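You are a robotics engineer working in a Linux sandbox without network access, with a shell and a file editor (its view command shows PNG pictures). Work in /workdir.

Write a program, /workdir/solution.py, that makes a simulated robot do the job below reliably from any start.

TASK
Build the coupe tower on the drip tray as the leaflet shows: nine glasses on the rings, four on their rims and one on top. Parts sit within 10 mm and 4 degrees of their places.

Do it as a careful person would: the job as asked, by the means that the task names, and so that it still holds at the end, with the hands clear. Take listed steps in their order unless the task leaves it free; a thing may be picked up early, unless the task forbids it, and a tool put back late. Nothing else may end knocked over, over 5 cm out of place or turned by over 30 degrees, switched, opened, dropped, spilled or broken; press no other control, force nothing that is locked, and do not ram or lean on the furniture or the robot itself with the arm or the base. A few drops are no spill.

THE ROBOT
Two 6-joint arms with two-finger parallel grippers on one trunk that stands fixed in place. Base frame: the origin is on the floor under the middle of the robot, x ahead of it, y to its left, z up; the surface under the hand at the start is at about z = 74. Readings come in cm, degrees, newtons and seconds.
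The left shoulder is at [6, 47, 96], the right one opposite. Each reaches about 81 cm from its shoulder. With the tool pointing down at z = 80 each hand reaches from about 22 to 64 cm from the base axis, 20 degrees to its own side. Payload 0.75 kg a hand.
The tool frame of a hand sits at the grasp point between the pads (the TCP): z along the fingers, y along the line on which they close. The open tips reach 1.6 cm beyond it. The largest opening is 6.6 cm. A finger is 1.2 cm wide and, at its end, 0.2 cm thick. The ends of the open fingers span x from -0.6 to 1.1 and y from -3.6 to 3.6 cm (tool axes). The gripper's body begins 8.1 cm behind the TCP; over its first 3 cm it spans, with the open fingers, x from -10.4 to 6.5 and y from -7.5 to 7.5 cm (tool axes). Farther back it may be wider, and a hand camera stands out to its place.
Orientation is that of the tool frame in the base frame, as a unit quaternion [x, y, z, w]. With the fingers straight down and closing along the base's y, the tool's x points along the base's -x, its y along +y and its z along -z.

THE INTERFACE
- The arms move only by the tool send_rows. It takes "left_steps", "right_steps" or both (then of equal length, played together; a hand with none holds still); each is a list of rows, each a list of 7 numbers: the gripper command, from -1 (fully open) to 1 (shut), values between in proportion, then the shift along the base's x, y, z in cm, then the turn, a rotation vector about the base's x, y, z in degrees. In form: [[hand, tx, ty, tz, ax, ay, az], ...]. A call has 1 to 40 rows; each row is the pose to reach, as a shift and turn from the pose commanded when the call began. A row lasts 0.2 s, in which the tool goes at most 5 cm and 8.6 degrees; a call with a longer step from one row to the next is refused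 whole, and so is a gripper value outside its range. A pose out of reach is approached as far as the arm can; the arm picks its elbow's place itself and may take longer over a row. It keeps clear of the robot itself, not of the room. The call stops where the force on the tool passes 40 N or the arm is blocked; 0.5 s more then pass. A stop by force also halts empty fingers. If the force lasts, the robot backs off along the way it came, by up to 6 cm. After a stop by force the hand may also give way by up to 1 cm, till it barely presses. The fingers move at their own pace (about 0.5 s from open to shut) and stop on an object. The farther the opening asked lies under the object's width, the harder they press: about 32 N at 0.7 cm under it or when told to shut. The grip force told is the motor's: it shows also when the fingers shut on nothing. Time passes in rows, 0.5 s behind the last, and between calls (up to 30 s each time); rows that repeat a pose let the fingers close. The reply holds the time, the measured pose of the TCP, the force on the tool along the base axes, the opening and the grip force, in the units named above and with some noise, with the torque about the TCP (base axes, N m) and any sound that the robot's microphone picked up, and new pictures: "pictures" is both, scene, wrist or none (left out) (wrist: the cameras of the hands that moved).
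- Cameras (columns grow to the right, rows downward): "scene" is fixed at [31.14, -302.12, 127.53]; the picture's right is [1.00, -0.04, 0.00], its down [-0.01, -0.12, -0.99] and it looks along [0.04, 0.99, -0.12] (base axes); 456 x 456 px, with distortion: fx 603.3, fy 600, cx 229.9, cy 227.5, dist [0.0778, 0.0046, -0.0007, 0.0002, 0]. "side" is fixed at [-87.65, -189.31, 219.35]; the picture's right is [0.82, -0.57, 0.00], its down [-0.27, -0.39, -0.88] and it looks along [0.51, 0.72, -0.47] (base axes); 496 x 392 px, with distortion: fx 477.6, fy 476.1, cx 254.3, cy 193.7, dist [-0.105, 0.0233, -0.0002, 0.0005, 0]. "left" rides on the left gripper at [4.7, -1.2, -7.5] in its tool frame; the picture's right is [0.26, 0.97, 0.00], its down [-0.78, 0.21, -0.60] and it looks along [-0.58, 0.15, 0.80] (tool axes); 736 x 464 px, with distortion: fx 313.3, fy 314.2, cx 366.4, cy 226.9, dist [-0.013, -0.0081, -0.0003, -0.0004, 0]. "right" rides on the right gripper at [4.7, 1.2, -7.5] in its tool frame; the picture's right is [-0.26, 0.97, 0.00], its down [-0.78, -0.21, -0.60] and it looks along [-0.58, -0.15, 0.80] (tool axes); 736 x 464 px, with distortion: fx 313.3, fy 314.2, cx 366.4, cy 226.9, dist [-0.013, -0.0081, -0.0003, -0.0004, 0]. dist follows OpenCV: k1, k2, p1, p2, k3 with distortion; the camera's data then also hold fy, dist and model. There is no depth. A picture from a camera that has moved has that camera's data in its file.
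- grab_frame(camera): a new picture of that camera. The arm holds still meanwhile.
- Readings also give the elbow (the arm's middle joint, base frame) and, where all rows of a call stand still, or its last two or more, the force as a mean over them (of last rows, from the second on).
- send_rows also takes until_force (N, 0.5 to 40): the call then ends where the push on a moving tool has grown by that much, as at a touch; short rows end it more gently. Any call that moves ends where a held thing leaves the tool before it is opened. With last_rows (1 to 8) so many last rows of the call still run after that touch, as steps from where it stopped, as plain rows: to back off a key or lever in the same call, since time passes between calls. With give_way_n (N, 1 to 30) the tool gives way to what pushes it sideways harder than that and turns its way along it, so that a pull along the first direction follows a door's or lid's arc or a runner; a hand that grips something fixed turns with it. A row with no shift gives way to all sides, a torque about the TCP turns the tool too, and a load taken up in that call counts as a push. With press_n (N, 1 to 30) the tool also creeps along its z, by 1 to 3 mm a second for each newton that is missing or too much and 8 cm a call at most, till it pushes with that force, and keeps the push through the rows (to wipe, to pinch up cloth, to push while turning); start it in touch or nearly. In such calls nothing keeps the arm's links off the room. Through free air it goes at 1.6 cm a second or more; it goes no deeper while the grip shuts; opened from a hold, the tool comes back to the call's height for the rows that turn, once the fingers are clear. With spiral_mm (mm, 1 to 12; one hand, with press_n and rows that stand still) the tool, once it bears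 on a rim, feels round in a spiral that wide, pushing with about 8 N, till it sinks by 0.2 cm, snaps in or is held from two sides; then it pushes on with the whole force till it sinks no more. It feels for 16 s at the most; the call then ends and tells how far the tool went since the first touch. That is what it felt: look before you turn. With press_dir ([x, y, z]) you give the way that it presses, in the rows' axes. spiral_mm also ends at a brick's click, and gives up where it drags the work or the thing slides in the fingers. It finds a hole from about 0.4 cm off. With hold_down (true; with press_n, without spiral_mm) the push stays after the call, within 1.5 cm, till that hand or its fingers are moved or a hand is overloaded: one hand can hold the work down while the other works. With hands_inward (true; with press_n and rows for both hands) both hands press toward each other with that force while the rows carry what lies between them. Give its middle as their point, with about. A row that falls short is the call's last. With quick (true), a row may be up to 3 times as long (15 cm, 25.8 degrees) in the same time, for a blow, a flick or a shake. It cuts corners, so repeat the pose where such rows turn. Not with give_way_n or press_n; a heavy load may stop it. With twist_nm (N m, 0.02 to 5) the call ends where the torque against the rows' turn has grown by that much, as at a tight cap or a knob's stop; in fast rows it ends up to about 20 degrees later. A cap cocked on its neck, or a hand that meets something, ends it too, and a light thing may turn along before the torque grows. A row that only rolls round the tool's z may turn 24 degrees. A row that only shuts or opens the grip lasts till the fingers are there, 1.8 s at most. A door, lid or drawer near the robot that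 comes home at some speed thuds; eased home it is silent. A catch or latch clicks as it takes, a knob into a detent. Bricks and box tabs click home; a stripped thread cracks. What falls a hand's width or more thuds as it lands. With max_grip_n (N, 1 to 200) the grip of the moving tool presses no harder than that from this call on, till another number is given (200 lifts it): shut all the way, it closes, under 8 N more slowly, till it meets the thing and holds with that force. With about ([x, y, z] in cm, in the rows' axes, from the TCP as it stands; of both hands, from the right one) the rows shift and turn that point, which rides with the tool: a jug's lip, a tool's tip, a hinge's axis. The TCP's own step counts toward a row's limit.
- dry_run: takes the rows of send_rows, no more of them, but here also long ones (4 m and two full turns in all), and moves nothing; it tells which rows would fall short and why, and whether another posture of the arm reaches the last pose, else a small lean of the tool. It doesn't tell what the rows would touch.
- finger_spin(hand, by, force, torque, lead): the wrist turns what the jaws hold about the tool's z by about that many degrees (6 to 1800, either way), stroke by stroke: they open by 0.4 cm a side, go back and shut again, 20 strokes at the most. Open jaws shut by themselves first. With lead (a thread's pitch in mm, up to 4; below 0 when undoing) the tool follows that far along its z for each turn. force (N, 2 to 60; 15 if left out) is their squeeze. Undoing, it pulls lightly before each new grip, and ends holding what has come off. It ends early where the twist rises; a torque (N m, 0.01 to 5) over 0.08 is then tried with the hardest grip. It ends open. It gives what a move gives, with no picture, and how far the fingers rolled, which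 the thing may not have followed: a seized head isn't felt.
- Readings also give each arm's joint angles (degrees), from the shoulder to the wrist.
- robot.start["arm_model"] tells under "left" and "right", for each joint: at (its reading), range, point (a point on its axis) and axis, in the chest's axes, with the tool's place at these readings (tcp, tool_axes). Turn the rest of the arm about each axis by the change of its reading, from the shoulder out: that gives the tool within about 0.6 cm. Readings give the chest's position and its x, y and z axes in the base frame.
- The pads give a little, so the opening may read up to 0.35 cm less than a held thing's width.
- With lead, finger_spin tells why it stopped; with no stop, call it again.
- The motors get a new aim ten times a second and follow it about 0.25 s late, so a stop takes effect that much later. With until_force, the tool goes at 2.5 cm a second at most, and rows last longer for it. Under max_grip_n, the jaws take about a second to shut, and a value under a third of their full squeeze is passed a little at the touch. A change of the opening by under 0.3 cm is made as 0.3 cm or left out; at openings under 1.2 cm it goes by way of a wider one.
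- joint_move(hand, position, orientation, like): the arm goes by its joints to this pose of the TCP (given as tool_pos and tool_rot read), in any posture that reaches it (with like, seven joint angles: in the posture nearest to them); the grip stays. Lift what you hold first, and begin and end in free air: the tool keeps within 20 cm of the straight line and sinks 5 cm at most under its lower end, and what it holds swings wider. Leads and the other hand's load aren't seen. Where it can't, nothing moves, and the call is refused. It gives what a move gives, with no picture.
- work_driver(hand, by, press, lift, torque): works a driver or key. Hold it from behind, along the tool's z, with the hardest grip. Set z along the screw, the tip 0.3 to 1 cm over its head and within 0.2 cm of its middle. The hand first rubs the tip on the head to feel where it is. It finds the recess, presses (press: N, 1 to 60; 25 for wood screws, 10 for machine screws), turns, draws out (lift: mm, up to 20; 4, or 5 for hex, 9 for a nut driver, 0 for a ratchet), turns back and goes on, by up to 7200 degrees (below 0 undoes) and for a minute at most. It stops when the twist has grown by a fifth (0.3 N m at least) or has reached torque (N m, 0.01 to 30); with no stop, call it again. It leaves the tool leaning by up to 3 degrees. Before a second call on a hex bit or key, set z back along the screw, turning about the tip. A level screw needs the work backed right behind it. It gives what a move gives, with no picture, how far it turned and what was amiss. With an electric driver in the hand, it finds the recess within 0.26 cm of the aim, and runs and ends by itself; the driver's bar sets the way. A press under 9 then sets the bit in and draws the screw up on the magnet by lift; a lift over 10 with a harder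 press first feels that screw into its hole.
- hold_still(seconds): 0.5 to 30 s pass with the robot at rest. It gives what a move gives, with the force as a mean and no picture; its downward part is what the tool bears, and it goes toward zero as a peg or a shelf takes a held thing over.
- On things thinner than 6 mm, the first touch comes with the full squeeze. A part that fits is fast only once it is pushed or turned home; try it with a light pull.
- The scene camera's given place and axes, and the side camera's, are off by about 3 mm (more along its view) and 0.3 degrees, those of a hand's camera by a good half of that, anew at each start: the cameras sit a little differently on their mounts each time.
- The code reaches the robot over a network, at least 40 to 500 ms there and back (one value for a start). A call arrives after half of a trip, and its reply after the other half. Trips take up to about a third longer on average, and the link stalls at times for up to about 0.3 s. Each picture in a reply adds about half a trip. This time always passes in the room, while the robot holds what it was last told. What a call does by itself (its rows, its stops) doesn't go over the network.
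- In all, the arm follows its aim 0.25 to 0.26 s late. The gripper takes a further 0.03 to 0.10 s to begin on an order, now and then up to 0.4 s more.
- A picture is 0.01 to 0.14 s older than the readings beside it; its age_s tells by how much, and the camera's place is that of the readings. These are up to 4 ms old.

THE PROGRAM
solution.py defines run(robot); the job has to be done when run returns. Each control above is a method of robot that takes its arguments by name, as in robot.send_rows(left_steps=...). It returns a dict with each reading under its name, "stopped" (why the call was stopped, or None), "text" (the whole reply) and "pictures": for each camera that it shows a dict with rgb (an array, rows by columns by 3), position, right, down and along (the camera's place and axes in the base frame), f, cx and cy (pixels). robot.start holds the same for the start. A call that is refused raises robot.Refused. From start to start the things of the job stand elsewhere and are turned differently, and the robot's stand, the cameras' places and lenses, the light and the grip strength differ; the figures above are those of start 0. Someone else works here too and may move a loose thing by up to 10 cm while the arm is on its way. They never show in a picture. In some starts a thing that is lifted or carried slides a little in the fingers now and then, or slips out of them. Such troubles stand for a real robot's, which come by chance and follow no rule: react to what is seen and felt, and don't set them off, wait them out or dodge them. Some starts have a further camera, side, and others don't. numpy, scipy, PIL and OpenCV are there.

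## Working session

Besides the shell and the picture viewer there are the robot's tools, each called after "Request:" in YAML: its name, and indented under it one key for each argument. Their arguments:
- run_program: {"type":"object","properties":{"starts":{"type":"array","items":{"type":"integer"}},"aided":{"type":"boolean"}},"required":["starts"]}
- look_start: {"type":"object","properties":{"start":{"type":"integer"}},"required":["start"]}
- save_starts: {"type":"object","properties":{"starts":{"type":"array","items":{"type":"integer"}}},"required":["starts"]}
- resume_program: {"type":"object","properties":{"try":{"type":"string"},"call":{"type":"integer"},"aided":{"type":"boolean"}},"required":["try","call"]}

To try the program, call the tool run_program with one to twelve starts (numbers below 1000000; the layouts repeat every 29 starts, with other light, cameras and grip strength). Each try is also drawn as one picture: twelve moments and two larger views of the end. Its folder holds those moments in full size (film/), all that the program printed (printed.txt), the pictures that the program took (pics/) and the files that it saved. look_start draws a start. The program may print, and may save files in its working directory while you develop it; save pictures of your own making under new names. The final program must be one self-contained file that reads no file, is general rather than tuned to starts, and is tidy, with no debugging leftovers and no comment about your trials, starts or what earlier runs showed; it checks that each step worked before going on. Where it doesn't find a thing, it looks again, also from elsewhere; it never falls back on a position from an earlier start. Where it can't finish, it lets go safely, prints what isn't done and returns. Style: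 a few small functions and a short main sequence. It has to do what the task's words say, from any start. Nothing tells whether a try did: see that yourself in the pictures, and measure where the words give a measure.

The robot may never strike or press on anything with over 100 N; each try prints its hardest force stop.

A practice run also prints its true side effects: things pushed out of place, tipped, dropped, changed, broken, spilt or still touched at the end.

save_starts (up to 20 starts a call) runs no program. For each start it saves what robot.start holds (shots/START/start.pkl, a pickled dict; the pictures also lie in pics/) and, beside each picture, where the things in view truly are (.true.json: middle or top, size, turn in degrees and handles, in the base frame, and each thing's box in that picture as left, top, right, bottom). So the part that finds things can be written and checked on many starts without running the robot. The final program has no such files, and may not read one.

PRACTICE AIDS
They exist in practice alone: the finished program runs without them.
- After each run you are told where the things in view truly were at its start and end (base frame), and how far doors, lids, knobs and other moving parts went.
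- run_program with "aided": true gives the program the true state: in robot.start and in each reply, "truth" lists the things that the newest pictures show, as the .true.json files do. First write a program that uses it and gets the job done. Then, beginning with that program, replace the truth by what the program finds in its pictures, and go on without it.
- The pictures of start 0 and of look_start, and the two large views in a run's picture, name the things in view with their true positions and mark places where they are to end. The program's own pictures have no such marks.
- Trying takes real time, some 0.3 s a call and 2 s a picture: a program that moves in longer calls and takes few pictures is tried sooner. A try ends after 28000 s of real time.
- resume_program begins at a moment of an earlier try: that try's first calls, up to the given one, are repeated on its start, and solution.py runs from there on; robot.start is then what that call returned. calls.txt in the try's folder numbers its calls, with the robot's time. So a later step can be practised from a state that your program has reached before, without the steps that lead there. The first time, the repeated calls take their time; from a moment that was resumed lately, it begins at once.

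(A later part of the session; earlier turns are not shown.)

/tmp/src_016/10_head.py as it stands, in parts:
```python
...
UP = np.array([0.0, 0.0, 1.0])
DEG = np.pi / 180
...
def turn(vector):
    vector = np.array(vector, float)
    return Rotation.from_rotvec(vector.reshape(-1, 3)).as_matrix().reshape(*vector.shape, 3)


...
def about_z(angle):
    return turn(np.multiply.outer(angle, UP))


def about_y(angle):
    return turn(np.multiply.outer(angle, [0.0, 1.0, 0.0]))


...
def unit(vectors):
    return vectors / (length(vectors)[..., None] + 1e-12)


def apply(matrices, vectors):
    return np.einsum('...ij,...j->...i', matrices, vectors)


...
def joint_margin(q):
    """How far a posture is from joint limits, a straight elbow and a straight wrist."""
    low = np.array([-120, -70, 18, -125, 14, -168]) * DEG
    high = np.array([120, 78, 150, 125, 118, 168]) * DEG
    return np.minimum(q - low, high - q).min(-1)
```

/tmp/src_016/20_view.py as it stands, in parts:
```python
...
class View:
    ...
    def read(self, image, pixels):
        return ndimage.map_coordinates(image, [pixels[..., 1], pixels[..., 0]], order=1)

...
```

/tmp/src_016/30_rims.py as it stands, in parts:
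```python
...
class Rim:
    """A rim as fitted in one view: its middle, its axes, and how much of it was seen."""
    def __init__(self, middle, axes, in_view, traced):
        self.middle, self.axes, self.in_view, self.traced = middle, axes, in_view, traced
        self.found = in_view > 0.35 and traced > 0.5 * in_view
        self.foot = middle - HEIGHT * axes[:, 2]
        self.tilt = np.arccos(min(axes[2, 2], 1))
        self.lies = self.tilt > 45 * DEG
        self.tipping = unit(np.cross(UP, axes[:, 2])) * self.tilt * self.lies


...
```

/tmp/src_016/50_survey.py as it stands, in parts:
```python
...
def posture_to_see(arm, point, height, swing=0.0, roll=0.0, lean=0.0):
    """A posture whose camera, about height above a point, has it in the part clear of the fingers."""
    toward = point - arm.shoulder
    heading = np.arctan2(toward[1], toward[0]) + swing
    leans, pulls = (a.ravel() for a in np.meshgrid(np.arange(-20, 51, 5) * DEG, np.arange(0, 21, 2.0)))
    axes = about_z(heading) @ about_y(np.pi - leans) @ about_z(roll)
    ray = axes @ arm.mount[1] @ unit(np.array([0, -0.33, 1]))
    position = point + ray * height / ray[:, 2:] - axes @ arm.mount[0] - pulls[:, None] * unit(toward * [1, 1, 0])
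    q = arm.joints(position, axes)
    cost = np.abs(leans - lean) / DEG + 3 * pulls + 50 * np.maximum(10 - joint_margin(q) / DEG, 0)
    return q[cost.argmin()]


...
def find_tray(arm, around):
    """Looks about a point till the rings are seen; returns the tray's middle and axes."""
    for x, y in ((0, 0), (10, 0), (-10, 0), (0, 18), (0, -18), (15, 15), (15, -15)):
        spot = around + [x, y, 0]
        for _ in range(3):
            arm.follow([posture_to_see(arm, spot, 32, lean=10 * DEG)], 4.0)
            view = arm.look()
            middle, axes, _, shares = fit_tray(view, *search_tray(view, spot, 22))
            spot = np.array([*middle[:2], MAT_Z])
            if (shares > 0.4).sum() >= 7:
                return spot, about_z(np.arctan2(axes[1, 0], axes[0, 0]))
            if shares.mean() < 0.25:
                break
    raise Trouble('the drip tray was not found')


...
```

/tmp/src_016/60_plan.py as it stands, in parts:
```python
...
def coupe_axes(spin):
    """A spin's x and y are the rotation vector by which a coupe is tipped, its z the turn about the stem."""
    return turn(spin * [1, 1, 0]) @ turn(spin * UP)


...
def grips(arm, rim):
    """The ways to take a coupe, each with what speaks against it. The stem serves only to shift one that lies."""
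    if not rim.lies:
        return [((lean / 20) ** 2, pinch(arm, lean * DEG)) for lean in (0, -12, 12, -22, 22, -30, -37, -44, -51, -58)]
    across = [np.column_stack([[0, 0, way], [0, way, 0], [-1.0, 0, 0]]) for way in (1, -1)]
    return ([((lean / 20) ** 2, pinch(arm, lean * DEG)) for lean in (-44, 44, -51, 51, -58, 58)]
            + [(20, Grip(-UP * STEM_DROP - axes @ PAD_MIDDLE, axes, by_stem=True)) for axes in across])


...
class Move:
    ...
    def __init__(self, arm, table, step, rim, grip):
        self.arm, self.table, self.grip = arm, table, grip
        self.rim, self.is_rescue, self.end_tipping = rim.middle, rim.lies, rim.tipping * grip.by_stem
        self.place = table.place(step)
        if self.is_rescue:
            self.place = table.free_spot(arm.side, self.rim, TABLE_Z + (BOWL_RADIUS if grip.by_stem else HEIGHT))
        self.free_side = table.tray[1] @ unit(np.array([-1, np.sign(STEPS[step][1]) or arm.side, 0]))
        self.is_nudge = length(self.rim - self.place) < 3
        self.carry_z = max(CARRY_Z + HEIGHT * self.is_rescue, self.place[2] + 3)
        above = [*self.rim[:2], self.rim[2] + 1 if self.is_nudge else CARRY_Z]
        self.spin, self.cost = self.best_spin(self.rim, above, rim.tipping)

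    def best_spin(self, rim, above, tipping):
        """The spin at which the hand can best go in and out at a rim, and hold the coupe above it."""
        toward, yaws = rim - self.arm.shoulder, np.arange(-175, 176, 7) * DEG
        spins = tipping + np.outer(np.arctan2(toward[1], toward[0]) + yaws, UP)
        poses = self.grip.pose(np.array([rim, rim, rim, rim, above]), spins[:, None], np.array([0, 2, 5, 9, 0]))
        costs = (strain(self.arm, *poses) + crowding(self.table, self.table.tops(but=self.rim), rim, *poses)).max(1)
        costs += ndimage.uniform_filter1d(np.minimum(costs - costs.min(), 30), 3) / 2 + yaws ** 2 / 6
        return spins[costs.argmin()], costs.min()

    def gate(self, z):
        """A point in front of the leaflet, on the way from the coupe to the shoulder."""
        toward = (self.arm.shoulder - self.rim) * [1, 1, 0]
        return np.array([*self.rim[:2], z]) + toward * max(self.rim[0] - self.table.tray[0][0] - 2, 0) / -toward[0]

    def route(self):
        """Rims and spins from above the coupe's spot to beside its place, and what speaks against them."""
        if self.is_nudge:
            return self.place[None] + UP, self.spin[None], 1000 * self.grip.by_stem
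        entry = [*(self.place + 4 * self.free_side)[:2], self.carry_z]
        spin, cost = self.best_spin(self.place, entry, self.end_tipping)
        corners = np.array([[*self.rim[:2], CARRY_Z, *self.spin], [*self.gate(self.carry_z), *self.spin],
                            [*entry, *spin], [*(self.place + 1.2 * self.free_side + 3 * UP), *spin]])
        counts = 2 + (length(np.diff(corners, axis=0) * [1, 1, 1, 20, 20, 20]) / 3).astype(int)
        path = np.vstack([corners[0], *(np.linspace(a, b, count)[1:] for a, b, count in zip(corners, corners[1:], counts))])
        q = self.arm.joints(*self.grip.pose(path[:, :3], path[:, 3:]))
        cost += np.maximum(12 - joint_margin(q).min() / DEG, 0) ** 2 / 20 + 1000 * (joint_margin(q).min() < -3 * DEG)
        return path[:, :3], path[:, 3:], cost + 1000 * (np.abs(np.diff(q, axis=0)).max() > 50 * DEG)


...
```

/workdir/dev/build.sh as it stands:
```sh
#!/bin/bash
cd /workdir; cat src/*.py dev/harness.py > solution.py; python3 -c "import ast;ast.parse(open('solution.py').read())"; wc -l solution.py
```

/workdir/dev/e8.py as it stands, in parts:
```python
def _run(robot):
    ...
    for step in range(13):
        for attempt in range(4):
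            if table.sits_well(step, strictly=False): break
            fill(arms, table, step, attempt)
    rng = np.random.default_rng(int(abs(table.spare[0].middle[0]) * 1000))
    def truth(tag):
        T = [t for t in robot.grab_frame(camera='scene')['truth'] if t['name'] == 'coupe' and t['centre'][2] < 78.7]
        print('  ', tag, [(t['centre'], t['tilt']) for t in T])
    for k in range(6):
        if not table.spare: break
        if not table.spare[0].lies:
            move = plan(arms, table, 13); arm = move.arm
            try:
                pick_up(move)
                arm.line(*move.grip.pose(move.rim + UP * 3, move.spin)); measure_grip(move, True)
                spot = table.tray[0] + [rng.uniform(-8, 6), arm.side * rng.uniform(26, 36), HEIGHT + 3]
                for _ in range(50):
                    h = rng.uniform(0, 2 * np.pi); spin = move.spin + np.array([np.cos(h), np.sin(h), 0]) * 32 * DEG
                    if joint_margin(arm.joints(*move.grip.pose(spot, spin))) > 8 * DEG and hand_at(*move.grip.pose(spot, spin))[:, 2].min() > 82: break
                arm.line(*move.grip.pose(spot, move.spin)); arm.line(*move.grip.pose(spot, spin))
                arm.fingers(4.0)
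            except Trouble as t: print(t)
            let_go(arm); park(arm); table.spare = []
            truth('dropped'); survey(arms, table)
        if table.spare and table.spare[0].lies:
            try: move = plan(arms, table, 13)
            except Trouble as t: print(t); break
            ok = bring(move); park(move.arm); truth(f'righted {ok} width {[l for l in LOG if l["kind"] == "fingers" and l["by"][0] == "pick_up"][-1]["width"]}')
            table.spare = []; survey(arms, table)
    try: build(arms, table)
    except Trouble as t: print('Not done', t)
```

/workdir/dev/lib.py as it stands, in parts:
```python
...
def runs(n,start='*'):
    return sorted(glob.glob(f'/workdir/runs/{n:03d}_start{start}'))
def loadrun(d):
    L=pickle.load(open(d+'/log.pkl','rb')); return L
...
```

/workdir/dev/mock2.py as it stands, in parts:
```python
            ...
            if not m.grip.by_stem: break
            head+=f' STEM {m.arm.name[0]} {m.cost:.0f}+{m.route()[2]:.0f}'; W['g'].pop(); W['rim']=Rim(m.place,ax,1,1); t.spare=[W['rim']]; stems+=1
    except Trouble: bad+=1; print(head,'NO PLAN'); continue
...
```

```bash
cd /workdir; python3 - <<'E'
import re
def sub(f,a,b):
    s=open(f).read(); assert s.count(a)==1,(f,a,s.count(a)); open(f,'w').write(s.replace(a,b))
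sub('src/10_head.py','''def apply(matrices''','''def direction(vector):
    return np.arctan2(vector[1], vector[0])


def apply(matrices''')
sub('src/30_rims.py','''        self.tipping = unit(np.cross(UP, axes[:, 2])) * self.tilt * self.lies
''','''        self.tipping = np.array([direction(axes[:, 2]), self.tilt, 0]) * self.lies
''')
sub('src/50_survey.py','''    heading = np.arctan2(toward[1], toward[0]) + swing
''','')
sub('src/50_survey.py','''    axes = about_z(heading) @ about_y''','''    axes = about_z(direction(toward) + swing) @ about_y''')
sub('src/50_survey.py','about_z(np.arctan2(axes[1, 0], axes[0, 0]))','about_z(direction(axes[:, 0]))')
sub('src/60_plan.py','''    """A spin's x and y are the rotation vector by which a coupe is tipped, its z the turn about the stem."""
    return turn(spin * [1, 1, 0]) @ turn(spin * UP)
''','''    """A spin is the heading toward which a coupe is tipped, how far, and its turn about the stem."""
    heading, tilt, yaw = np.moveaxis(spin, -1, 0)
    return about_z(heading) @ about_y(tilt) @ about_z(yaw - heading)
''')
sub('src/60_plan.py','''    across = [np.column_stack([[0, 0, way], [0, way, 0], [-1.0, 0, 0]]) for way in (1, -1)]
''','''    across = [np.column_stack([[0, 0, -way], [0, way, 0], [1.0, 0, 0]]) for way in (1, -1)]
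''')
sub('src/60_plan.py','''        self.rim, self.is_rescue, self.end_tipping = rim.middle, rim.lies, rim.tipping * grip.by_stem
''','''        self.rim, self.is_rescue = rim.middle, rim.lies
''')
sub('src/60_plan.py','''        toward, yaws = rim - self.arm.shoulder, np.arange(-175, 176, 7) * DEG
        spins = tipping + np.outer(np.arctan2(toward[1], toward[0]) + yaws, UP)
''','''        ahead = tipping[0] if self.grip.by_stem else direction(rim - self.arm.shoulder)
        yaws = np.arange(-175, 176, 7) * DEG
        spins = tipping + np.outer(ahead + yaws, UP)
''')
sub('src/60_plan.py','''        spin, cost = self.best_spin(self.place, entry, self.end_tipping)
''','''        spin, cost = self.best_spin(self.place, entry, self.end_tipping())
''')
sub('src/60_plan.py','''    def gate(self, z):''','''    def end_tipping(self):
        """Upright, unless it is held by the stem: then it stays on its side and comes to face outward."""
        heading, tilt, _ = self.spin
        to_outward = (110 * DEG * self.arm.side - heading + np.pi) % (2 * np.pi) - np.pi
        return np.array([heading + np.clip(to_outward, -2, 2), tilt, 0] if self.grip.by_stem else [heading, 0, 0])

    def gate(self, z):''')
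sub('src/10_head.py','high = np.array([120, 78, 150, 125, 118, 168])','high = np.array([120, 74, 150, 125, 118, 168])')
sub('dev/mock2.py',"W['rim']=Rim(m.place,ax,1,1)","W['rim']=Rim(m.place,coupe_axes(m.route()[1][-1]),1,1)")
E
cd dev; (python3 mock2.py 1 100 > /tmp/m1.txt 2>&1 &  python3 mock2.py 2 100 > /tmp/m2.txt 2>&1; wait); cut -c1-200 /tmp/m1.txt /tmp/m2.txt
```

```text
5 [ 40.3 -26.1] rel [  1.8 -28.1] h 152 r lean -44 cost 3+8 {'joint': (1.8, 'carry')}
9 [ 40.8 -31.3] rel [  2.3 -28.3] h 28 r lean -58 cost 3+12 {'joint': (0.4, 'carry')}
8 [ 41.6 -31.9] rel [ -1.9 -33.9] h 360 r lean -58 cost 2+9 {'joint': (2.5, 'carry')}
20 [ 34.3 -19.8] rel [ -4.2 -16.8] h 10 r lean -58 cost 5+5 {'hand': (1.8, 'pick_up')}
11 [61.5 41.9] rel [18.  39.9] h 114 l lean 58 cost 12+5 
12 [ 37.7 -24.7] rel [ -5.8 -26.7] h 33 r lean -58 cost 1+14 {'joint': (-1.7, 'carry')}
11 [71.4 27.3] rel [27.9 25.3] h 50 STEM l 28+0 l lean 44 cost 3+3 {'joint': (1.3, 'pick_up')}
16 [65.7 37.3] rel [27.2 40.3] h 108 STEM l 85+0 l lean 44 cost 3+3 {'leaf': (0.2, 'pick_up')}
28 [63.9 38.8] rel [20.4 36.8] h 255 l lean -44 cost 21+3 
0 [69.8 34.1] rel [21.3 27.1] h 207 l lean 44 cost 33+4 {'leaf': (0.0, 'pick_up')}
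26 [64.7 41.6] rel [21.2 39.6] h 113 l lean 58 cost 11+5 
no plan 0 stems 43 of 100
21 [31.  40.2] rel [-7.5 38.2] h 228 l lean 44 cost 3+10 {'joint': (0.1, 'carry')}
17 [ 37.9 -20.7] rel [ -0.6 -22.7] h 161 r lean 44 cost 8+8 {'joint': (2.2, 'carry')}
13 [63.2 24.1] rel [19.7 22.1] h 318 STEM l 11+0 l lean 44 cost 3+3 {'leaf': (1.1, 'pick_up')}
18 [62.3 30.7] rel [23.8 33.7] h 55 l lean 58 cost 14+17 
7 [27.5 38. ] rel [-11.  36.] h 224 l lean 44 cost 5+10 {'joint': (0.7, 'carry')}
5 [57.9 32.1] rel [19.4 30.1] h 39 l lean 51 cost 13+5 
2 [22.   8.3] rel [-16.5  11.3] h 217 STEM l 15+0 l lean 44 cost 3+3 {'hand': (1.3, 'pick_up')}
24 [ 56.6 -44.6] rel [ 18.1 -41.6] h 61 r lean 51 cost 35+6 
19 [67.3 28.8] rel [18.8 21.8] h 269 STEM l 2+0 l lean 44 cost 4+3 {'gleaf': (0.5, 'carry')}
no plan 0 stems 63 of 100
```

```bash
cd /workdir; python3 - <<'E'
s=open('dev/e8.py').read()
s=s.replace("spin = move.spin + np.array([np.cos(h), np.sin(h), 0]) * 32 * DEG","spin = np.array([h, 32 * DEG, move.spin[2]])")
s=s.replace("for k in range(6):","for k in range(7):")
s=s.replace("rng.uniform(-8, 6)","rng.uniform(-8, 14)")
s=s.replace("""truth(f'righted {ok} width""","""truth(f'moved {ok} width""")
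open('dev/e8.py','w').write(s)
E
dev/build.sh; cat dev/e8.py >> solution.py
```

```text
1091 solution.py
```

Request:
run_program:
  starts: [3,14,26,7]
  aided: true

```text
start 3: the program ran to its end; ended at 1638 s after 1112 calls; force stops 0; side effects: none; picture: runs/017_start3/film.png
truly, at the start (base frame, cm): coupe middle [24.6, 19.8, 78.4], turned 74.0 degrees; coupe middle [35.8, 20.5, 78.4], turned 69.0 degrees; coupe middle [47.8, 17.0, 78.4], turned 89.0 degrees; coupe middle [46.0, 38.8, 78.4], turned 3.0 degrees; coupe middle [48.1, 26.9, 78.4], turned 80.0 degrees; coupe middle [60.4, 31.6, 78.4], turned 78.0 degrees; coupe middle [32.3, 34.0, 78.4], turned 117.0 degrees; coupe middle [25.2, -21.8, 78.4], turned 72.0 degrees; coupe middle [35.3, -22.5, 78.4], turned 92.0 degrees; coupe middle [46.1, -26.1, 78.4], turned -70.0 degrees; coupe middle [30.7, -31.7, 78.4], turned 90.0 degrees; coupe middle [40.9, -41.8, 78.4], turned 6.0 degrees; coupe middle [65.3, -34.5, 78.4], turned 116.0 degrees; coupe middle [29.7, -45.1, 78.4], turned 45.0 degrees; drip tray middle [38.5, -3.0, 74.8], turned -90.0 degrees; tower leaflet middle [65.8, -2.6, 87.3], turned -97.0 degrees
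truly, at the end (base frame, cm): coupe middle [38.7, -3.0, 78.9], turned -13.0 degrees; coupe middle [38.5, 4.8, 78.9], turned 49.0 degrees; coupe middle [46.4, 5.0, 78.9], turned 57.0 degrees; coupe middle [34.7, 0.9, 87.8], turned -47.0 degrees; coupe middle [30.6, 4.9, 78.9], turned 66.0 degrees; coupe middle [30.7, -3.1, 78.9], turned 136.0 degrees; coupe middle [42.5, 1.1, 87.8], turned 43.0 degrees; coupe middle [46.3, -2.9, 78.9], turned 145.0 degrees; coupe middle [46.3, -10.9, 78.9], turned 111.0 degrees; coupe middle [38.5, -10.9, 78.9], turned -49.0 degrees; coupe middle [30.4, -10.8, 78.9], turned 116.0 degrees; coupe middle [34.7, -6.9, 87.8], turned 55.0 degrees; coupe middle [42.6, -6.8, 87.8], turned 18.0 degrees; coupe middle [38.5, -3.0, 96.7], turned -171.0 degrees; absinthe glass middle [36.2, -57.5, 79.0], turned 90.0 degrees; absinthe glass middle [26.7, -57.5, 79.0], turned 90.0 degrees
survey 12 views 14 spare
Trying again: a coupe is not where it was.
survey 12 views 8 spare
   dropped [([47.4, -30.5, 77.3], 85)]
survey 12 views 1 spare
a coupe is not where it was
   dropped [([47.4, -30.5, 77.3], 85)]
survey 12 views 1 spare
a coupe is not where it was
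   dropped [([47.4, -30.5, 77.3], 85)]
survey 12 views 1 spare
a coupe is not where it was
   dropped [([47.4, -30.5, 77.3], 85)]
survey 12 views 1 spare
a coupe is not where it was
   dropped [([47.4, -30.5, 77.3], 85)]
survey 12 views 1 spare
a coupe is not where it was
   dropped [([47.4, -30.5, 77.3], 85)]
survey 12 views 1 spare
a coupe is not where it was
   dropped [([47.4, -30.5, 77.3], 85)]
survey 12 views 1 spare
Trying again: a coupe is not where it was.
survey 12 views 1 spare ('lying', [42.1, -32.1, 77.7], 0.5)
survey 12 views 1 spare
Trying again: a coupe is not where it was.
survey 12 views 1 spare ('lying', [42.1, -32.1, 77.7], 0.25)
survey 12 views 1 spare
Trying again: a coupe is not where it was.
survey 12 views 1 spare ('lying', [42.1, -32.1, 77.7], 0.37)
survey 12 views 1 spare ('lying', [42.1, -32.4, 77.7], 0.45)
rights right [ 42.1 -32.4  77.7] [-168.   85.   22.] lean 44 cost 3 call 1017
survey 12 views 1 spare
SCORE 14 worst 0.41 tilt 0 tray [38.5, -3.0, 74.8]

start 14: the program ran to its end; ended at 2097 s after 1628 calls; force stops 0; side effects: none; picture: runs/017_start14/film.png
truly, at the start (base frame, cm): coupe middle [23.1, 20.6, 78.4], turned 85.0 degrees; coupe middle [39.3, 20.3, 78.4], turned 90.0 degrees; coupe middle [58.3, 31.1, 78.4], turned 164.0 degrees; coupe middle [30.4, 32.5, 78.4], turned 73.0 degrees; coupe middle [42.6, 29.6, 78.4], turned 89.0 degrees; coupe middle [48.9, 19.8, 78.4], turned 180.0 degrees; coupe middle [42.7, 40.4, 78.4], turned -57.0 degrees; coupe middle [23.7, -17.3, 78.4], turned 94.0 degrees; coupe middle [35.4, -16.7, 78.4], turned 84.0 degrees; coupe middle [51.6, -35.6, 78.4], turned -13.0 degrees; coupe middle [31.5, -26.8, 78.4], turned 89.0 degrees; coupe middle [41.3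, -26.7, 78.4], turned 90.0 degrees; coupe middle [50.0, -16.3, 78.4], turned 1.0 degrees; coupe middle [38.6, -39.9, 78.4], turned 126.0 degrees; drip tray middle [38.5, 2.0, 74.8], turned -90.0 degrees; tower leaflet middle [66.9, 2.0, 87.3], turned -90.0 degrees
truly, at the end (base frame, cm): coupe middle [38.7, 9.5, 78.9], turned 20.0 degrees; coupe middle [46.5, 9.8, 78.9], turned 70.0 degrees; coupe middle [48.8, -34.8, 77.3], turned 41.0 degrees; coupe middle [42.8, 6.3, 87.8], turned 17.0 degrees; coupe middle [30.9, 10.3, 78.9], turned 60.0 degrees; coupe middle [46.4, 1.9, 78.9], turned 135.0 degrees; coupe middle [37.8, 12.2, 87.8], turned 146.0 degrees; coupe middle [38.5, 1.9, 78.9], turned 175.0 degrees; coupe middle [46.3, -6.1, 78.9], turned 110.0 degrees; coupe middle [30.8, -5.8, 78.9], turned -22.0 degrees; coupe middle [30.6, 1.9, 78.9], turned 118.0 degrees; coupe middle [38.4, -6.0, 78.9], turned 107.0 degrees; coupe middle [34.9, 5.7, 87.8], turned 74.0 degrees; coupe middle [42.6, -2.2, 87.8], turned -151.0 degrees; absinthe glass middle [36.2, -52.5, 79.0], turned 90.0 degrees; absinthe glass middle [26.7, -52.5, 79.0], turned 90.0 degrees
55.] lean 44 cost 3 call 740
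Trying again: a coupe is not where it was.
   moved False width 2.29 [([33.0, -26.2, 77.2], 86), ([47.9, -23.4, 77.3], 85)]
survey 12 views 2 spare ('lying', [50.9, -26.4, 77.7], 0.44) ('lying', [31.1, -29.7, 77.7], 0.43)
rights right [ 31.1 -29.7  77.7] [-108.   85.   49.] lean 44 cost 9 call 783
slid 801 [0.6  0.11 0.5 ]
   moved True width 0.57 [([32.0, -31.1, 78.4], 0), ([47.9, -23.4, 77.3], 85)]
survey 12 views 2 spare ('lying', [50.9, -26.4, 77.7], 0.47)
   dropped [([43.5, -31.6, 78.4], 0), ([47.9, -23.4, 77.3], 85)]
survey 12 views 2 spare ('lying', [50.9, -26.4, 77.7], 0.45)
   dropped [([51.2, -28.1, 77.3], 85), ([52.3, -16.3, 77.2], 86)]
survey 12 views 2 spare ('lying', [56.0, -18.6, 77.7], 0.42) ('lying', [46.7, -30.0, 77.7], 0.4)
rights right [ 46.7 -30.   77.7] [-156.   85.  -19.] lean 44 cost 4 call 937
   moved True width 0.57 [([38.0, -26.9, 78.4], 0), ([52.3, -16.3, 77.2], 86)]
survey 12 views 2 spare ('lying', [56.3, -18.3, 77.7], 0.37)
   dropped [([48.8, -34.8, 77.3], 85), ([52.3, -16.3, 77.2], 86)]
survey 12 views 2 spare ('lying', [50.6, -38.4, 77.7], 0.46) ('lying', [56.0, -18.6, 77.7], 0.37)
shifts right [ 56.  -18.6  77.7] [-28.  85.  -7.] lean -90 cost 2 call 1044
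   moved True width 0.68 [([48.8, -34.8, 77.3], 85), ([33.8, -19.1, 77.3], 85)]
survey 12 views 2 spare ('lying', [50.6, -38.4, 77.7], 0.46) ('lying', [32.3, -22.8, 77.7], 0.35)
survey 12 views 2 spare ('lying', [50.6, -38.4, 77.7], 0.46) ('lying', [32.3, -22.8, 77.7], 0.27)
rights right [ 32.3 -22.8  77.7] [-112.   85.   43.] lean 44 cost 3 call 1117
Trying again: the right arm stopped: stopped in row 6 (right hand): the held thing left the tool; the commanded pose is now the measured one.
survey 36 views 2 spare ('lying', [50.6, -38.4, 77.7], 0.44) ('lying', [20.6, -27.9, 77.7], 0.27)
survey 36 views 2 spare ('lying', [50.6, -38.4, 77.7], 0.45) ('lying', [20.3, -27.9, 77.7], 0.28)
shifts right [ 20.3 -27.9  77.7] [-100.   85. -128.] lean -90 cost 1 call 1297
survey 12 views 2 spare ('lying', [31.7, -22.8, 77.7], 0.48) ('lying', [50.6, -38.4, 77.7], 0.27)
survey 12 views 2 spare ('lying', [50.6, -38.4, 77.7], 0.44) ('lying', [31.4, -22.8, 77.7], 0.23)
rights right [ 31.4 -22.8  77.7] [-112.   85.   44.] lean 44 cost 3 call 1375
survey 12 views 2 spare ('lying', [50.6, -38.4, 77.7], 0.51)
survey 72 views 1 spare ('lying', [50.6, -38.4, 77.7], 0.44)
Not done a coupe has gone from the tower
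SCORE 14 worst 10.29 tilt 85 tray [38.5, 2.0, 74.8]

start 26: the program ran to its end; ended at 1168 s after 986 calls; force stops 0; side effects: none; picture: runs/017_start26/film.png
truly, at the start (base frame, cm): coupe middle [35.5, 21.6, 78.4], turned 89.0 degrees; coupe middle [68.1, 37.3, 78.4], turned -179.0 degrees; coupe middle [47.8, 21.1, 78.4], turned 102.0 degrees; coupe middle [35.0, 30.7, 78.4], turned 92.0 degrees; coupe middle [46.3, 30.7, 78.4], turned 90.0 degrees; coupe middle [57.3, 34.6, 78.4], turned 86.0 degrees; coupe middle [46.5, 41.0, 78.4], turned -59.0 degrees; coupe middle [30.7, -18.9, 78.4], turned 76.0 degrees; coupe middle [43.6, -17.0, 78.4], turned 71.0 degrees; coupe middle [56.5, -29.7, 78.4], turned 34.0 degrees; coupe middle [45.0, -30.1, 78.4], turned -102.0 degrees; coupe middle [33.9, -37.6, 78.4], turned -149.0 degrees; coupe middle [55.9, -17.7, 78.4], turned -171.0 degrees; coupe middle [49.8, -47.0, 78.4], turned -92.0 degrees; drip tray middle [43.5, 2.0, 74.8], turned -90.0 degrees; tower leaflet middle [72.8, 1.9, 87.3], turned -88.0 degrees
truly, at the end (base frame, cm): coupe middle [51.2, 9.7, 78.9], turned 60.0 degrees; coupe middle [43.5, 9.8, 78.9], turned -126.0 degrees; coupe middle [51.5, 1.8, 78.9], turned 6.0 degrees; coupe middle [35.7, 9.8, 78.9], turned 66.0 degrees; coupe middle [47.5, 5.8, 87.8], turned 20.0 degrees; coupe middle [39.5, 5.9, 87.8], turned 102.0 degrees; coupe middle [43.5, 1.8, 96.7], turned 126.0 degrees; coupe middle [43.5, -6.1, 78.9], turned 94.0 degrees; coupe middle [51.5, -6.0, 78.9], turned 128.0 degrees; coupe middle [35.7, 1.9, 78.9], turned 45.0 degrees; coupe middle [35.7, -5.9, 78.9], turned -71.0 degrees; coupe middle [47.5, -2.1, 87.8], turned -49.0 degrees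; coupe middle [43.7, 2.0, 78.9], turned -129.0 degrees; coupe middle [39.7, -2.1, 87.8], turned -24.0 degrees; absinthe glass middle [41.2, -52.5, 79.0], turned 90.0 degrees; absinthe glass middle [31.7, -52.5, 79.0], turned 90.0 degrees
survey 12 views 14 spare
   dropped [([43.7, 32.2, 78.4], 0)]
survey 12 views 1 spare
   dropped [([34.2, 42.5, 78.4], 0)]
survey 12 views 1 spare
   dropped [([38.7, 41.9, 78.4], 0)]
survey 12 views 1 spare
   dropped [([36.6, 35.3, 77.3], 85)]
survey 12 views 1 spare ('lying', [32.6, 35.9, 77.7], 0.4)
rights left [32.6 35.9 77.7] [176.  85.  -9.] lean 51 cost 4 call 695
   moved True width 0.33 [([37.2, 30.9, 78.4], 0)]
survey 12 views 1 spare
   dropped [([52.4, 37.5, 77.3], 85)]
survey 12 views 1 spare ('lying', [54.8, 41.9, 77.7], 0.39)
shifts left [54.8 41.9 77.7] [64. 85. 57.] lean -90 cost 0 call 801
   moved True width 0.65 [([39.9, 26.9, 77.3], 85)]
survey 12 views 1 spare ('lying', [38.9, 31.1, 77.7], 0.37)
rights left [38.9 31.1 77.7] [108.  85. -61.] lean 44 cost 2 call 847
   moved True width 0.4 [([36.6, 31.1, 78.4], 0)]
survey 12 views 1 spare
   dropped [([46.5, 40.7, 78.4], 0)]
survey 12 views 1 spare
SCORE 14 worst 0.42 tilt 0 tray [43.5, 2.0, 74.8]

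start 7: the program ran to its end; ended at 1574 s after 1167 calls; force stops 0; side effects: none; picture: runs/017_start7/film.png
truly, at the start (base frame, cm): coupe middle [33.0, 42.9, 78.4], turned -14.0 degrees; coupe middle [37.2, 21.7, 78.4], turned 90.0 degrees; coupe middle [47.8, 22.4, 78.4], turned 88.0 degrees; coupe middle [26.7, 24.1, 78.4], turned 128.0 degrees; coupe middle [46.8, 44.2, 78.4], turned -77.0 degrees; coupe middle [62.1, 31.8, 78.4], turned -39.0 degrees; coupe middle [48.3, 32.2, 78.4], turned 96.0 degrees; coupe middle [25.6, -16.0, 78.4], turned 91.0 degrees; coupe middle [40.8, -21.7, 78.4], turned 97.0 degrees; coupe middle [50.4, -16.1, 78.4], turned 91.0 degrees; coupe middle [26.9, -26.6, 78.4], turned 100.0 degrees; coupe middle [49.5, -36.0, 78.4], turned 79.0 degrees; coupe middle [60.6, -35.7, 78.4], turned -71.0 degrees; coupe middle [32.2, -38.0, 78.4], turned 115.0 degrees; drip tray middle [38.5, 2.0, 74.8], turned -90.0 degrees; tower leaflet middle [66.9, 2.0, 87.3], turned -90.0 degrees
truly, at the end (base frame, cm): coupe middle [34.7, 5.8, 87.8], turned -64.0 degrees; coupe middle [46.5, 2.1, 78.9], turned 27.0 degrees; coupe middle [46.3, 10.1, 78.9], turned 75.0 degrees; coupe middle [38.6, 9.9, 78.9], turned 104.0 degrees; coupe middle [38.6, 2.0, 96.7], turned -137.0 degrees; coupe middle [30.6, 9.6, 78.9], turned 32.0 degrees; coupe middle [42.5, 5.2, 87.8], turned 74.0 degrees; coupe middle [46.2, -5.9, 78.9], turned 150.0 degrees; coupe middle [38.4, 2.0, 78.9], turned 147.0 degrees; coupe middle [38.4, -5.9, 78.9], turned 100.0 degrees; coupe middle [30.6, 2.0, 78.9], turned 147.0 degrees; coupe middle [42.6, -2.4, 87.8], turned 121.0 degrees; coupe middle [30.6, -5.7, 78.9], turned -125.0 degrees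; coupe middle [34.7, -1.5, 87.8], turned 170.0 degrees; absinthe glass middle [36.2, -52.5, 79.0], turned 90.0 degrees; absinthe glass middle [26.7, -52.5, 79.0], turned 90.0 degrees
survey 12 views 14 spare
Trying again: a coupe is not where it was.
survey 12 views 12 spare
slid 538 [0.37 0.04 0.04]
   dropped [([43.9, 34.7, 77.3], 85)]
survey 12 views 1 spare ('lying', [40.7, 36.7, 77.7], 0.3)
rights left [40.7 36.7 77.7] [168.  85. -24.] lean 44 cost 4 call 598
   moved True width 0.49 [([36.5, 31.1, 78.4], 0)]
survey 12 views 1 spare
   dropped [([30.9, 38.0, 78.4], 0)]
survey 12 views 1 spare
   dropped [([29.4, 33.3, 77.3], 85)]
survey 12 views 1 spare ('lying', [26.3, 36.4, 77.7], 0.34)
shifts left [26.3 36.4 77.7] [164.  85. 164.] lean -90 cost 0 call 753
   moved True width 0.66 [([39.5, 27.0, 77.3], 85)]
survey 12 views 1 spare ('lying', [38.9, 32.5, 77.7], 0.33)
rights left [38.9 32.5 77.7] [108.  85. -59.] lean 44 cost 3 call 799
   moved True width 0.4 [([36.9, 31.1, 78.4], 0)]
survey 12 views 1 spare
   dropped [([43.5, 31.9, 78.4], 0)]
survey 12 views 1 spare
   dropped [([38.6, 37.3, 78.4], 0)]
survey 12 views 1 spare
   dropped [([44.4, 34.3, 77.3], 85)]
survey 12 views 1 spare ('lying', [42.5, 38.5, 77.7], 0.41)
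rights left [42.5 38.5 77.7] [136.  85. -27.] lean 51 cost 3 call 1003
Trying again: a coupe is not where it was.
   moved False width 2.34 [([44.5, 33.7, 77.2], 86)]
survey 12 views 1 spare ('lying', [42.2, 37.6, 77.7], 0.46)
survey 12 views 1 spare ('lying', [42.2, 37.6, 77.7], 0.45)
rights left [42.2 37.6 77.7] [140.  85. -22.] lean 51 cost 8 call 1072
survey 12 views 1 spare
SCORE 14 worst 0.67 tilt 0 tray [38.5, 2.0, 74.8]
```

```bash
cd /workdir; cat runs/017_start14/printed.txt | cut -c1-200 | head -30; cd dev; python3 - <<'E'
from lib import *
L=loadrun(runs(17,3)[0])
for l in L:
    if l['kind']=='survey': print([(r['middle'].round(1).tolist(),round(r['in_view'],2),round(float(r['traced']),2)) for r in l['spare']][-2:])
E
```

```text
survey 12 views 14 spare
Trying again: the right arm stopped: stopped in row 4 (right hand): the held thing left the tool; the commanded pose is now the measured one.
survey 12 views 12 spare ('lying', [50.9, -26.4, 77.7], 0.22)
survey 12 views 2 spare ('lying', [32.0, -26.7, 77.7], 0.5) ('lying', [50.9, -26.4, 77.7], 0.44)
rights right [ 32.  -26.7  77.7] [-84.  85.  87.] lean 44 cost 3 call 589
   moved True width 0.52 [([31.8, -31.2, 78.4], 0), ([47.9, -23.4, 77.3], 85)]
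survey 12 views 2 spare ('lying', [50.9, -26.4, 77.7], 0.45)
   dropped [([33.3, -33.5, 77.3], 85), ([47.9, -23.4, 77.3], 85)]
survey 12 views 2 spare ('lying', [34.7, -36.9, 77.7], 0.64) ('lying', [50.9, -26.4, 77.7], 0.43)
shifts right [ 34.7 -36.9  77.7] [-64.  85. -64.] lean -90 cost 0 call 694
   moved True width 0.68 [([33.5, -26.6, 77.3], 85), ([47.9, -23.4, 77.3], 85)]
survey 12 views 2 spare ('lying', [50.9, -26.4, 77.7], 0.46) ('lying', [31.7, -30.0, 77.7], 0.24)
rights right [ 31.7 -30.   77.7] [-108.   85.   55.] lean 44 cost 3 call 740
Trying again: a coupe is not where it was.
   moved False width 2.29 [([33.0, -26.2, 77.2], 86), ([47.9, -23.4, 77.3], 85)]
survey 12 views 2 spare ('lying', [50.9, -26.4, 77.7], 0.44) ('lying', [31.1, -29.7, 77.7], 0.43)
rights right [ 31.1 -29.7  77.7] [-108.   85.   49.] lean 44 cost 9 call 783
slid 801 [0.6  0.11 0.5 ]
   moved True width 0.57 [([32.0, -31.1, 78.4], 0), ([47.9, -23.4, 77.3], 85)]
survey 12 views 2 spare ('lying', [50.9, -26.4, 77.7], 0.47)
   dropped [([43.5, -31.6, 78.4], 0), ([47.9, -23.4, 77.3], 85)]
survey 12 views 2 spare ('lying', [50.9, -26.4, 77.7], 0.45)
   dropped [([51.2, -28.1, 77.3], 85), ([52.3, -16.3, 77.2], 86)]
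survey 12 views 2 spare ('lying', [56.0, -18.6, 77.7], 0.42) ('lying', [46.7, -30.0, 77.7], 0.4)
rights right [ 46.7 -30.   77.7] [-156.   85.  -19.] lean 44 cost 4 call 937
   moved True width 0.57 [([38.0, -26.9, 78.4], 0), ([52.3, -16.3, 77.2], 86)]
survey 12 views 2 spare ('lying', [56.3, -18.3, 77.7], 0.37)
   dropped [([48.8, -34.8, 77.3], 85), ([52.3, -16.3, 77.2], 86)]
survey 12 views 2 spare ('lying', [50.6, -38.4, 77.7], 0.46) ('lying', [56.0, -18.6, 77.7], 0.37)
shifts right [ 56.  -18.6  77.7] [-28.  85.  -7.] lean -90 cost 2 call 1044
[([24.5, -21.9, 82.7], np.float64(1.0), 0.94), ([34.5, -23.0, 82.8], np.float64(1.0), 0.82)]
[([64.1, -36.1, 82.8], np.float64(0.82), 0.82), ([68.1, 26.6, 83.0], np.float64(0.68), 0.67)]
[([40.7, -31.6, 82.9], np.float64(0.38), 0.26)]
[([40.7, -31.5, 82.9], np.float64(0.4), 0.26)]
[([40.7, -31.6, 82.9], np.float64(0.39), 0.26)]
[([40.8, -31.7, 82.9], np.float64(0.37), 0.24)]
[([40.8, -31.6, 82.9], np.float64(0.39), 0.25)]
[([40.8, -31.6, 82.9], np.float64(0.38), 0.24)]
[([40.8, -31.7, 82.9], np.float64(0.38), 0.23)]
[([42.1, -32.1, 77.7], 1, 0.5)]
[([40.8, -31.6, 82.9], np.float64(0.38), 0.24)]
[([42.1, -32.1, 77.7], 1, 0.25)]
[([40.7, -31.6, 82.9], np.float64(0.36), 0.23)]
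[([42.1, -32.1, 77.7], 1, 0.37)]
[([42.1, -32.4, 77.7], 1, 0.45)]
[([37.6, -32.6, 82.9], np.float64(0.7), 0.7)]
```

View /workdir/runs/017_start14/film.png

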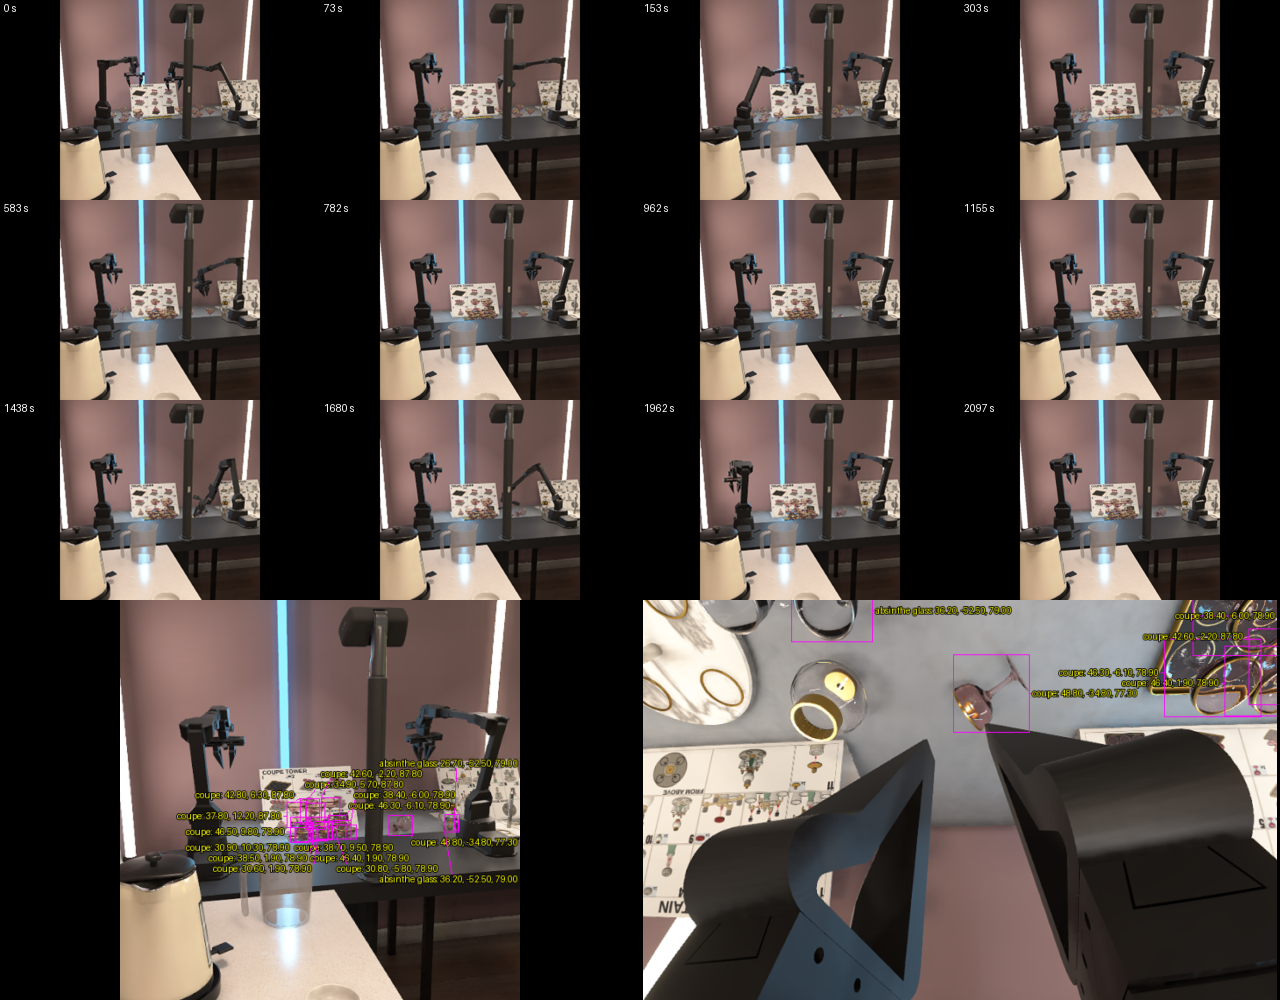

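```bash
cd /workdir/dev; cat t15.py; python3 - <<'E'
from lib import *
L=loadrun(runs(17,14)[0])
for i,l in enumerate(L):
    if l['kind']=='plan': print(i,'plan',l['step'],l['arm'],l['rim'],(l['spin']/DEG).round(),'lean',round(np.arcsin(-l['grip'][1][0,2])/DEG),round(l['cost']),l['place'],L[i+1]['n'])
E
```

```text
from lib import *
import sys
L=loadrun(runs(int(sys.argv[1]),sys.argv[2])[0]); W=to_world(L); a,b=int(sys.argv[3]),int(sys.argv[4])
p=None
for i,l in enumerate(L):
    if l['kind']=='plan': p=l
    n=l.get('n',None)
    if n is not None: cur=n
    if not a<=cur<=b: continue
    if l['kind']=='plan': print('plan',l['step'],l['arm'],l['rim'],'yaw',round(l['yaw']/DEG),'lean',round(np.arcsin(-l['grip'][1][0,2])/DEG))
    if l['kind']=='move': print(' move',n,round(l['clock'],1),l['by'][:2],l['tool'][0],'err',l['err'],l['width'],l['stopped'] or '')
    if l['kind']=='fingers': print(' fingers',n,round(l['clock'],1),l['width'],l['tool'][0])
    if l['kind']=='look' and l['by'][0] in('pick_up','measure_grip'):
        pos,ax=l['tool']; t=min([t for t in l['truth'] if t['name']=='coupe'],key=lambda t:length(W(t['centre'])-pos+UP*4))
        print('   look',i,l['by'][0],'truth',W(t['centre']),t['tilt'],'in tool',ax.T@(W(t['centre'])-pos))
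    if l['kind']=='held':
        off,g=l['grip']; print('      believed centre in tool',g.T@(-off-UP*4.45),'axis',g.T@UP,l['found'])
    if l['kind']=='inspect': print('inspect',l['step'],l['ok'])
82 plan 0 left [50.13 19.85 82.8 ] [  0.   0. -53.] lean 0 0 [47.07  2.16 83.35] 81
124 plan 1 left [40.49 20.72 82.98] [  0.   0. -37.] lean 0 0 [47.34 10.06 83.35] 114
163 plan 2 right [ 50.   -16.36  82.74] [ 0.  0. 56.] lean 0 0 [46.79 -5.73 83.35] 145
222 plan 2 right [ 35.2  -16.25  83.13] [ 0.  0. 46.] lean 0 0 [46.79 -5.73 83.35] 201
263 plan 3 right [ 23.67 -16.38  82.73] [0. 0. 4.] lean 0 0 [39.17  2.43 83.35] 234
302 plan 4 left [24.41 21.58 82.68] [0. 0. 2.] lean 0 0 [39.44 10.33 83.35] 265
343 plan 5 right [ 40.95 -26.44  82.81] [ 0.  0. 37.] lean 0 0 [38.9  -5.46 83.35] 298
384 plan 6 right [ 31.15 -26.18  82.73] [ 0.  0. 40.] lean 0 0 [31.27  2.71 83.35] 331
425 plan 7 left [44.14 29.82 82.74] [  0.   0. -24.] lean 0 0 [31.55 10.6  83.35] 364
468 plan 8 right [ 50.92 -35.62  82.81] [ 0.  0. 70.] lean 0 0 [31.   -5.19 83.35] 399
509 plan 9 left [32.11 33.13 82.68] [ -0.   0. -28.] lean 0 0 [43.25  6.25 92.25] 432
548 plan 10 right [ 37.7  -39.4   82.87] [ 0.  0. 13.] lean 0 0 [42.98 -1.65 92.25] 463
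589 plan 11 left [59.91 30.79 82.76] [  0.   0. -94.] lean -12 2 [35.36  6.52 92.25] 496
628 plan 12 left [44.69 40.58 82.89] [-0.  0. -9.] lean 0 0 [35.09 -1.38 92.25] 527
700 plan 13 right [ 31.97 -26.67  77.7 ] [-84.  85.  87.] lean 44 3 [ 32.   -30.57  82.9 ] 590
763 plan 13 right [ 31.36 -30.54  82.7 ] [ 0.  0. 33.] lean 0 0 [ 39.17   2.43 101.15] 646
814 plan 13 right [ 34.67 -36.87  77.7 ] [-64.  85. -64.] lean -90 0 [ 32.   -30.57  77.7 ] 695
867 plan 13 right [ 31.67 -29.97  77.7 ] [-108.   85.   55.] lean 44 3 [ 32.   -30.57  82.9 ] 741
911 plan 13 right [ 31.07 -29.67  77.7 ] [-108.   85.   49.] lean 44 9 [ 32.   -30.57  82.9 ] 784
974 plan 13 right [ 31.51 -30.43  82.71] [ 0.  0. 33.] lean 0 0 [ 39.17   2.43 101.15] 840
1025 plan 13 right [ 42.79 -31.3   83.07] [ 0.  0. 23.] lean 0 0 [ 39.17   2.43 101.15] 889
1076 plan 13 right [ 46.67 -29.97  77.7 ] [-156.   85.  -19.] lean 44 4 [ 38.   -26.57  82.9 ] 938
1140 plan 13 right [ 37.7  -26.5   82.71] [ 0.  0. 33.] lean 0 0 [ 39.17   2.43 101.15] 996
1191 plan 13 right [ 55.97 -18.57  77.7 ] [-28.  85.  -7.] lean -90 2 [ 32.   -22.57  77.7 ] 1045
1271 plan 11 right [ 32.27 -22.77  77.7 ] [-112.   85.   43.] lean 44 3 [ 32.   -22.57  82.9 ] 1118
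1455 plan 11 right [ 20.27 -27.87  77.7 ] [-100.   85. -128.] lean -90 1 [ 32.   -22.57  77.7 ] 1298
1543 plan 11 right [ 31.37 -22.77  77.7 ] [-112.   85.   44.] lean 44 3 [ 32.   -22.57  82.9 ] 1376
1614 plan 11 right [ 32.88 -22.38  82.61] [ 0.  0. 42.] lean 0 0 [35.36  6.52 92.25] 1439
```

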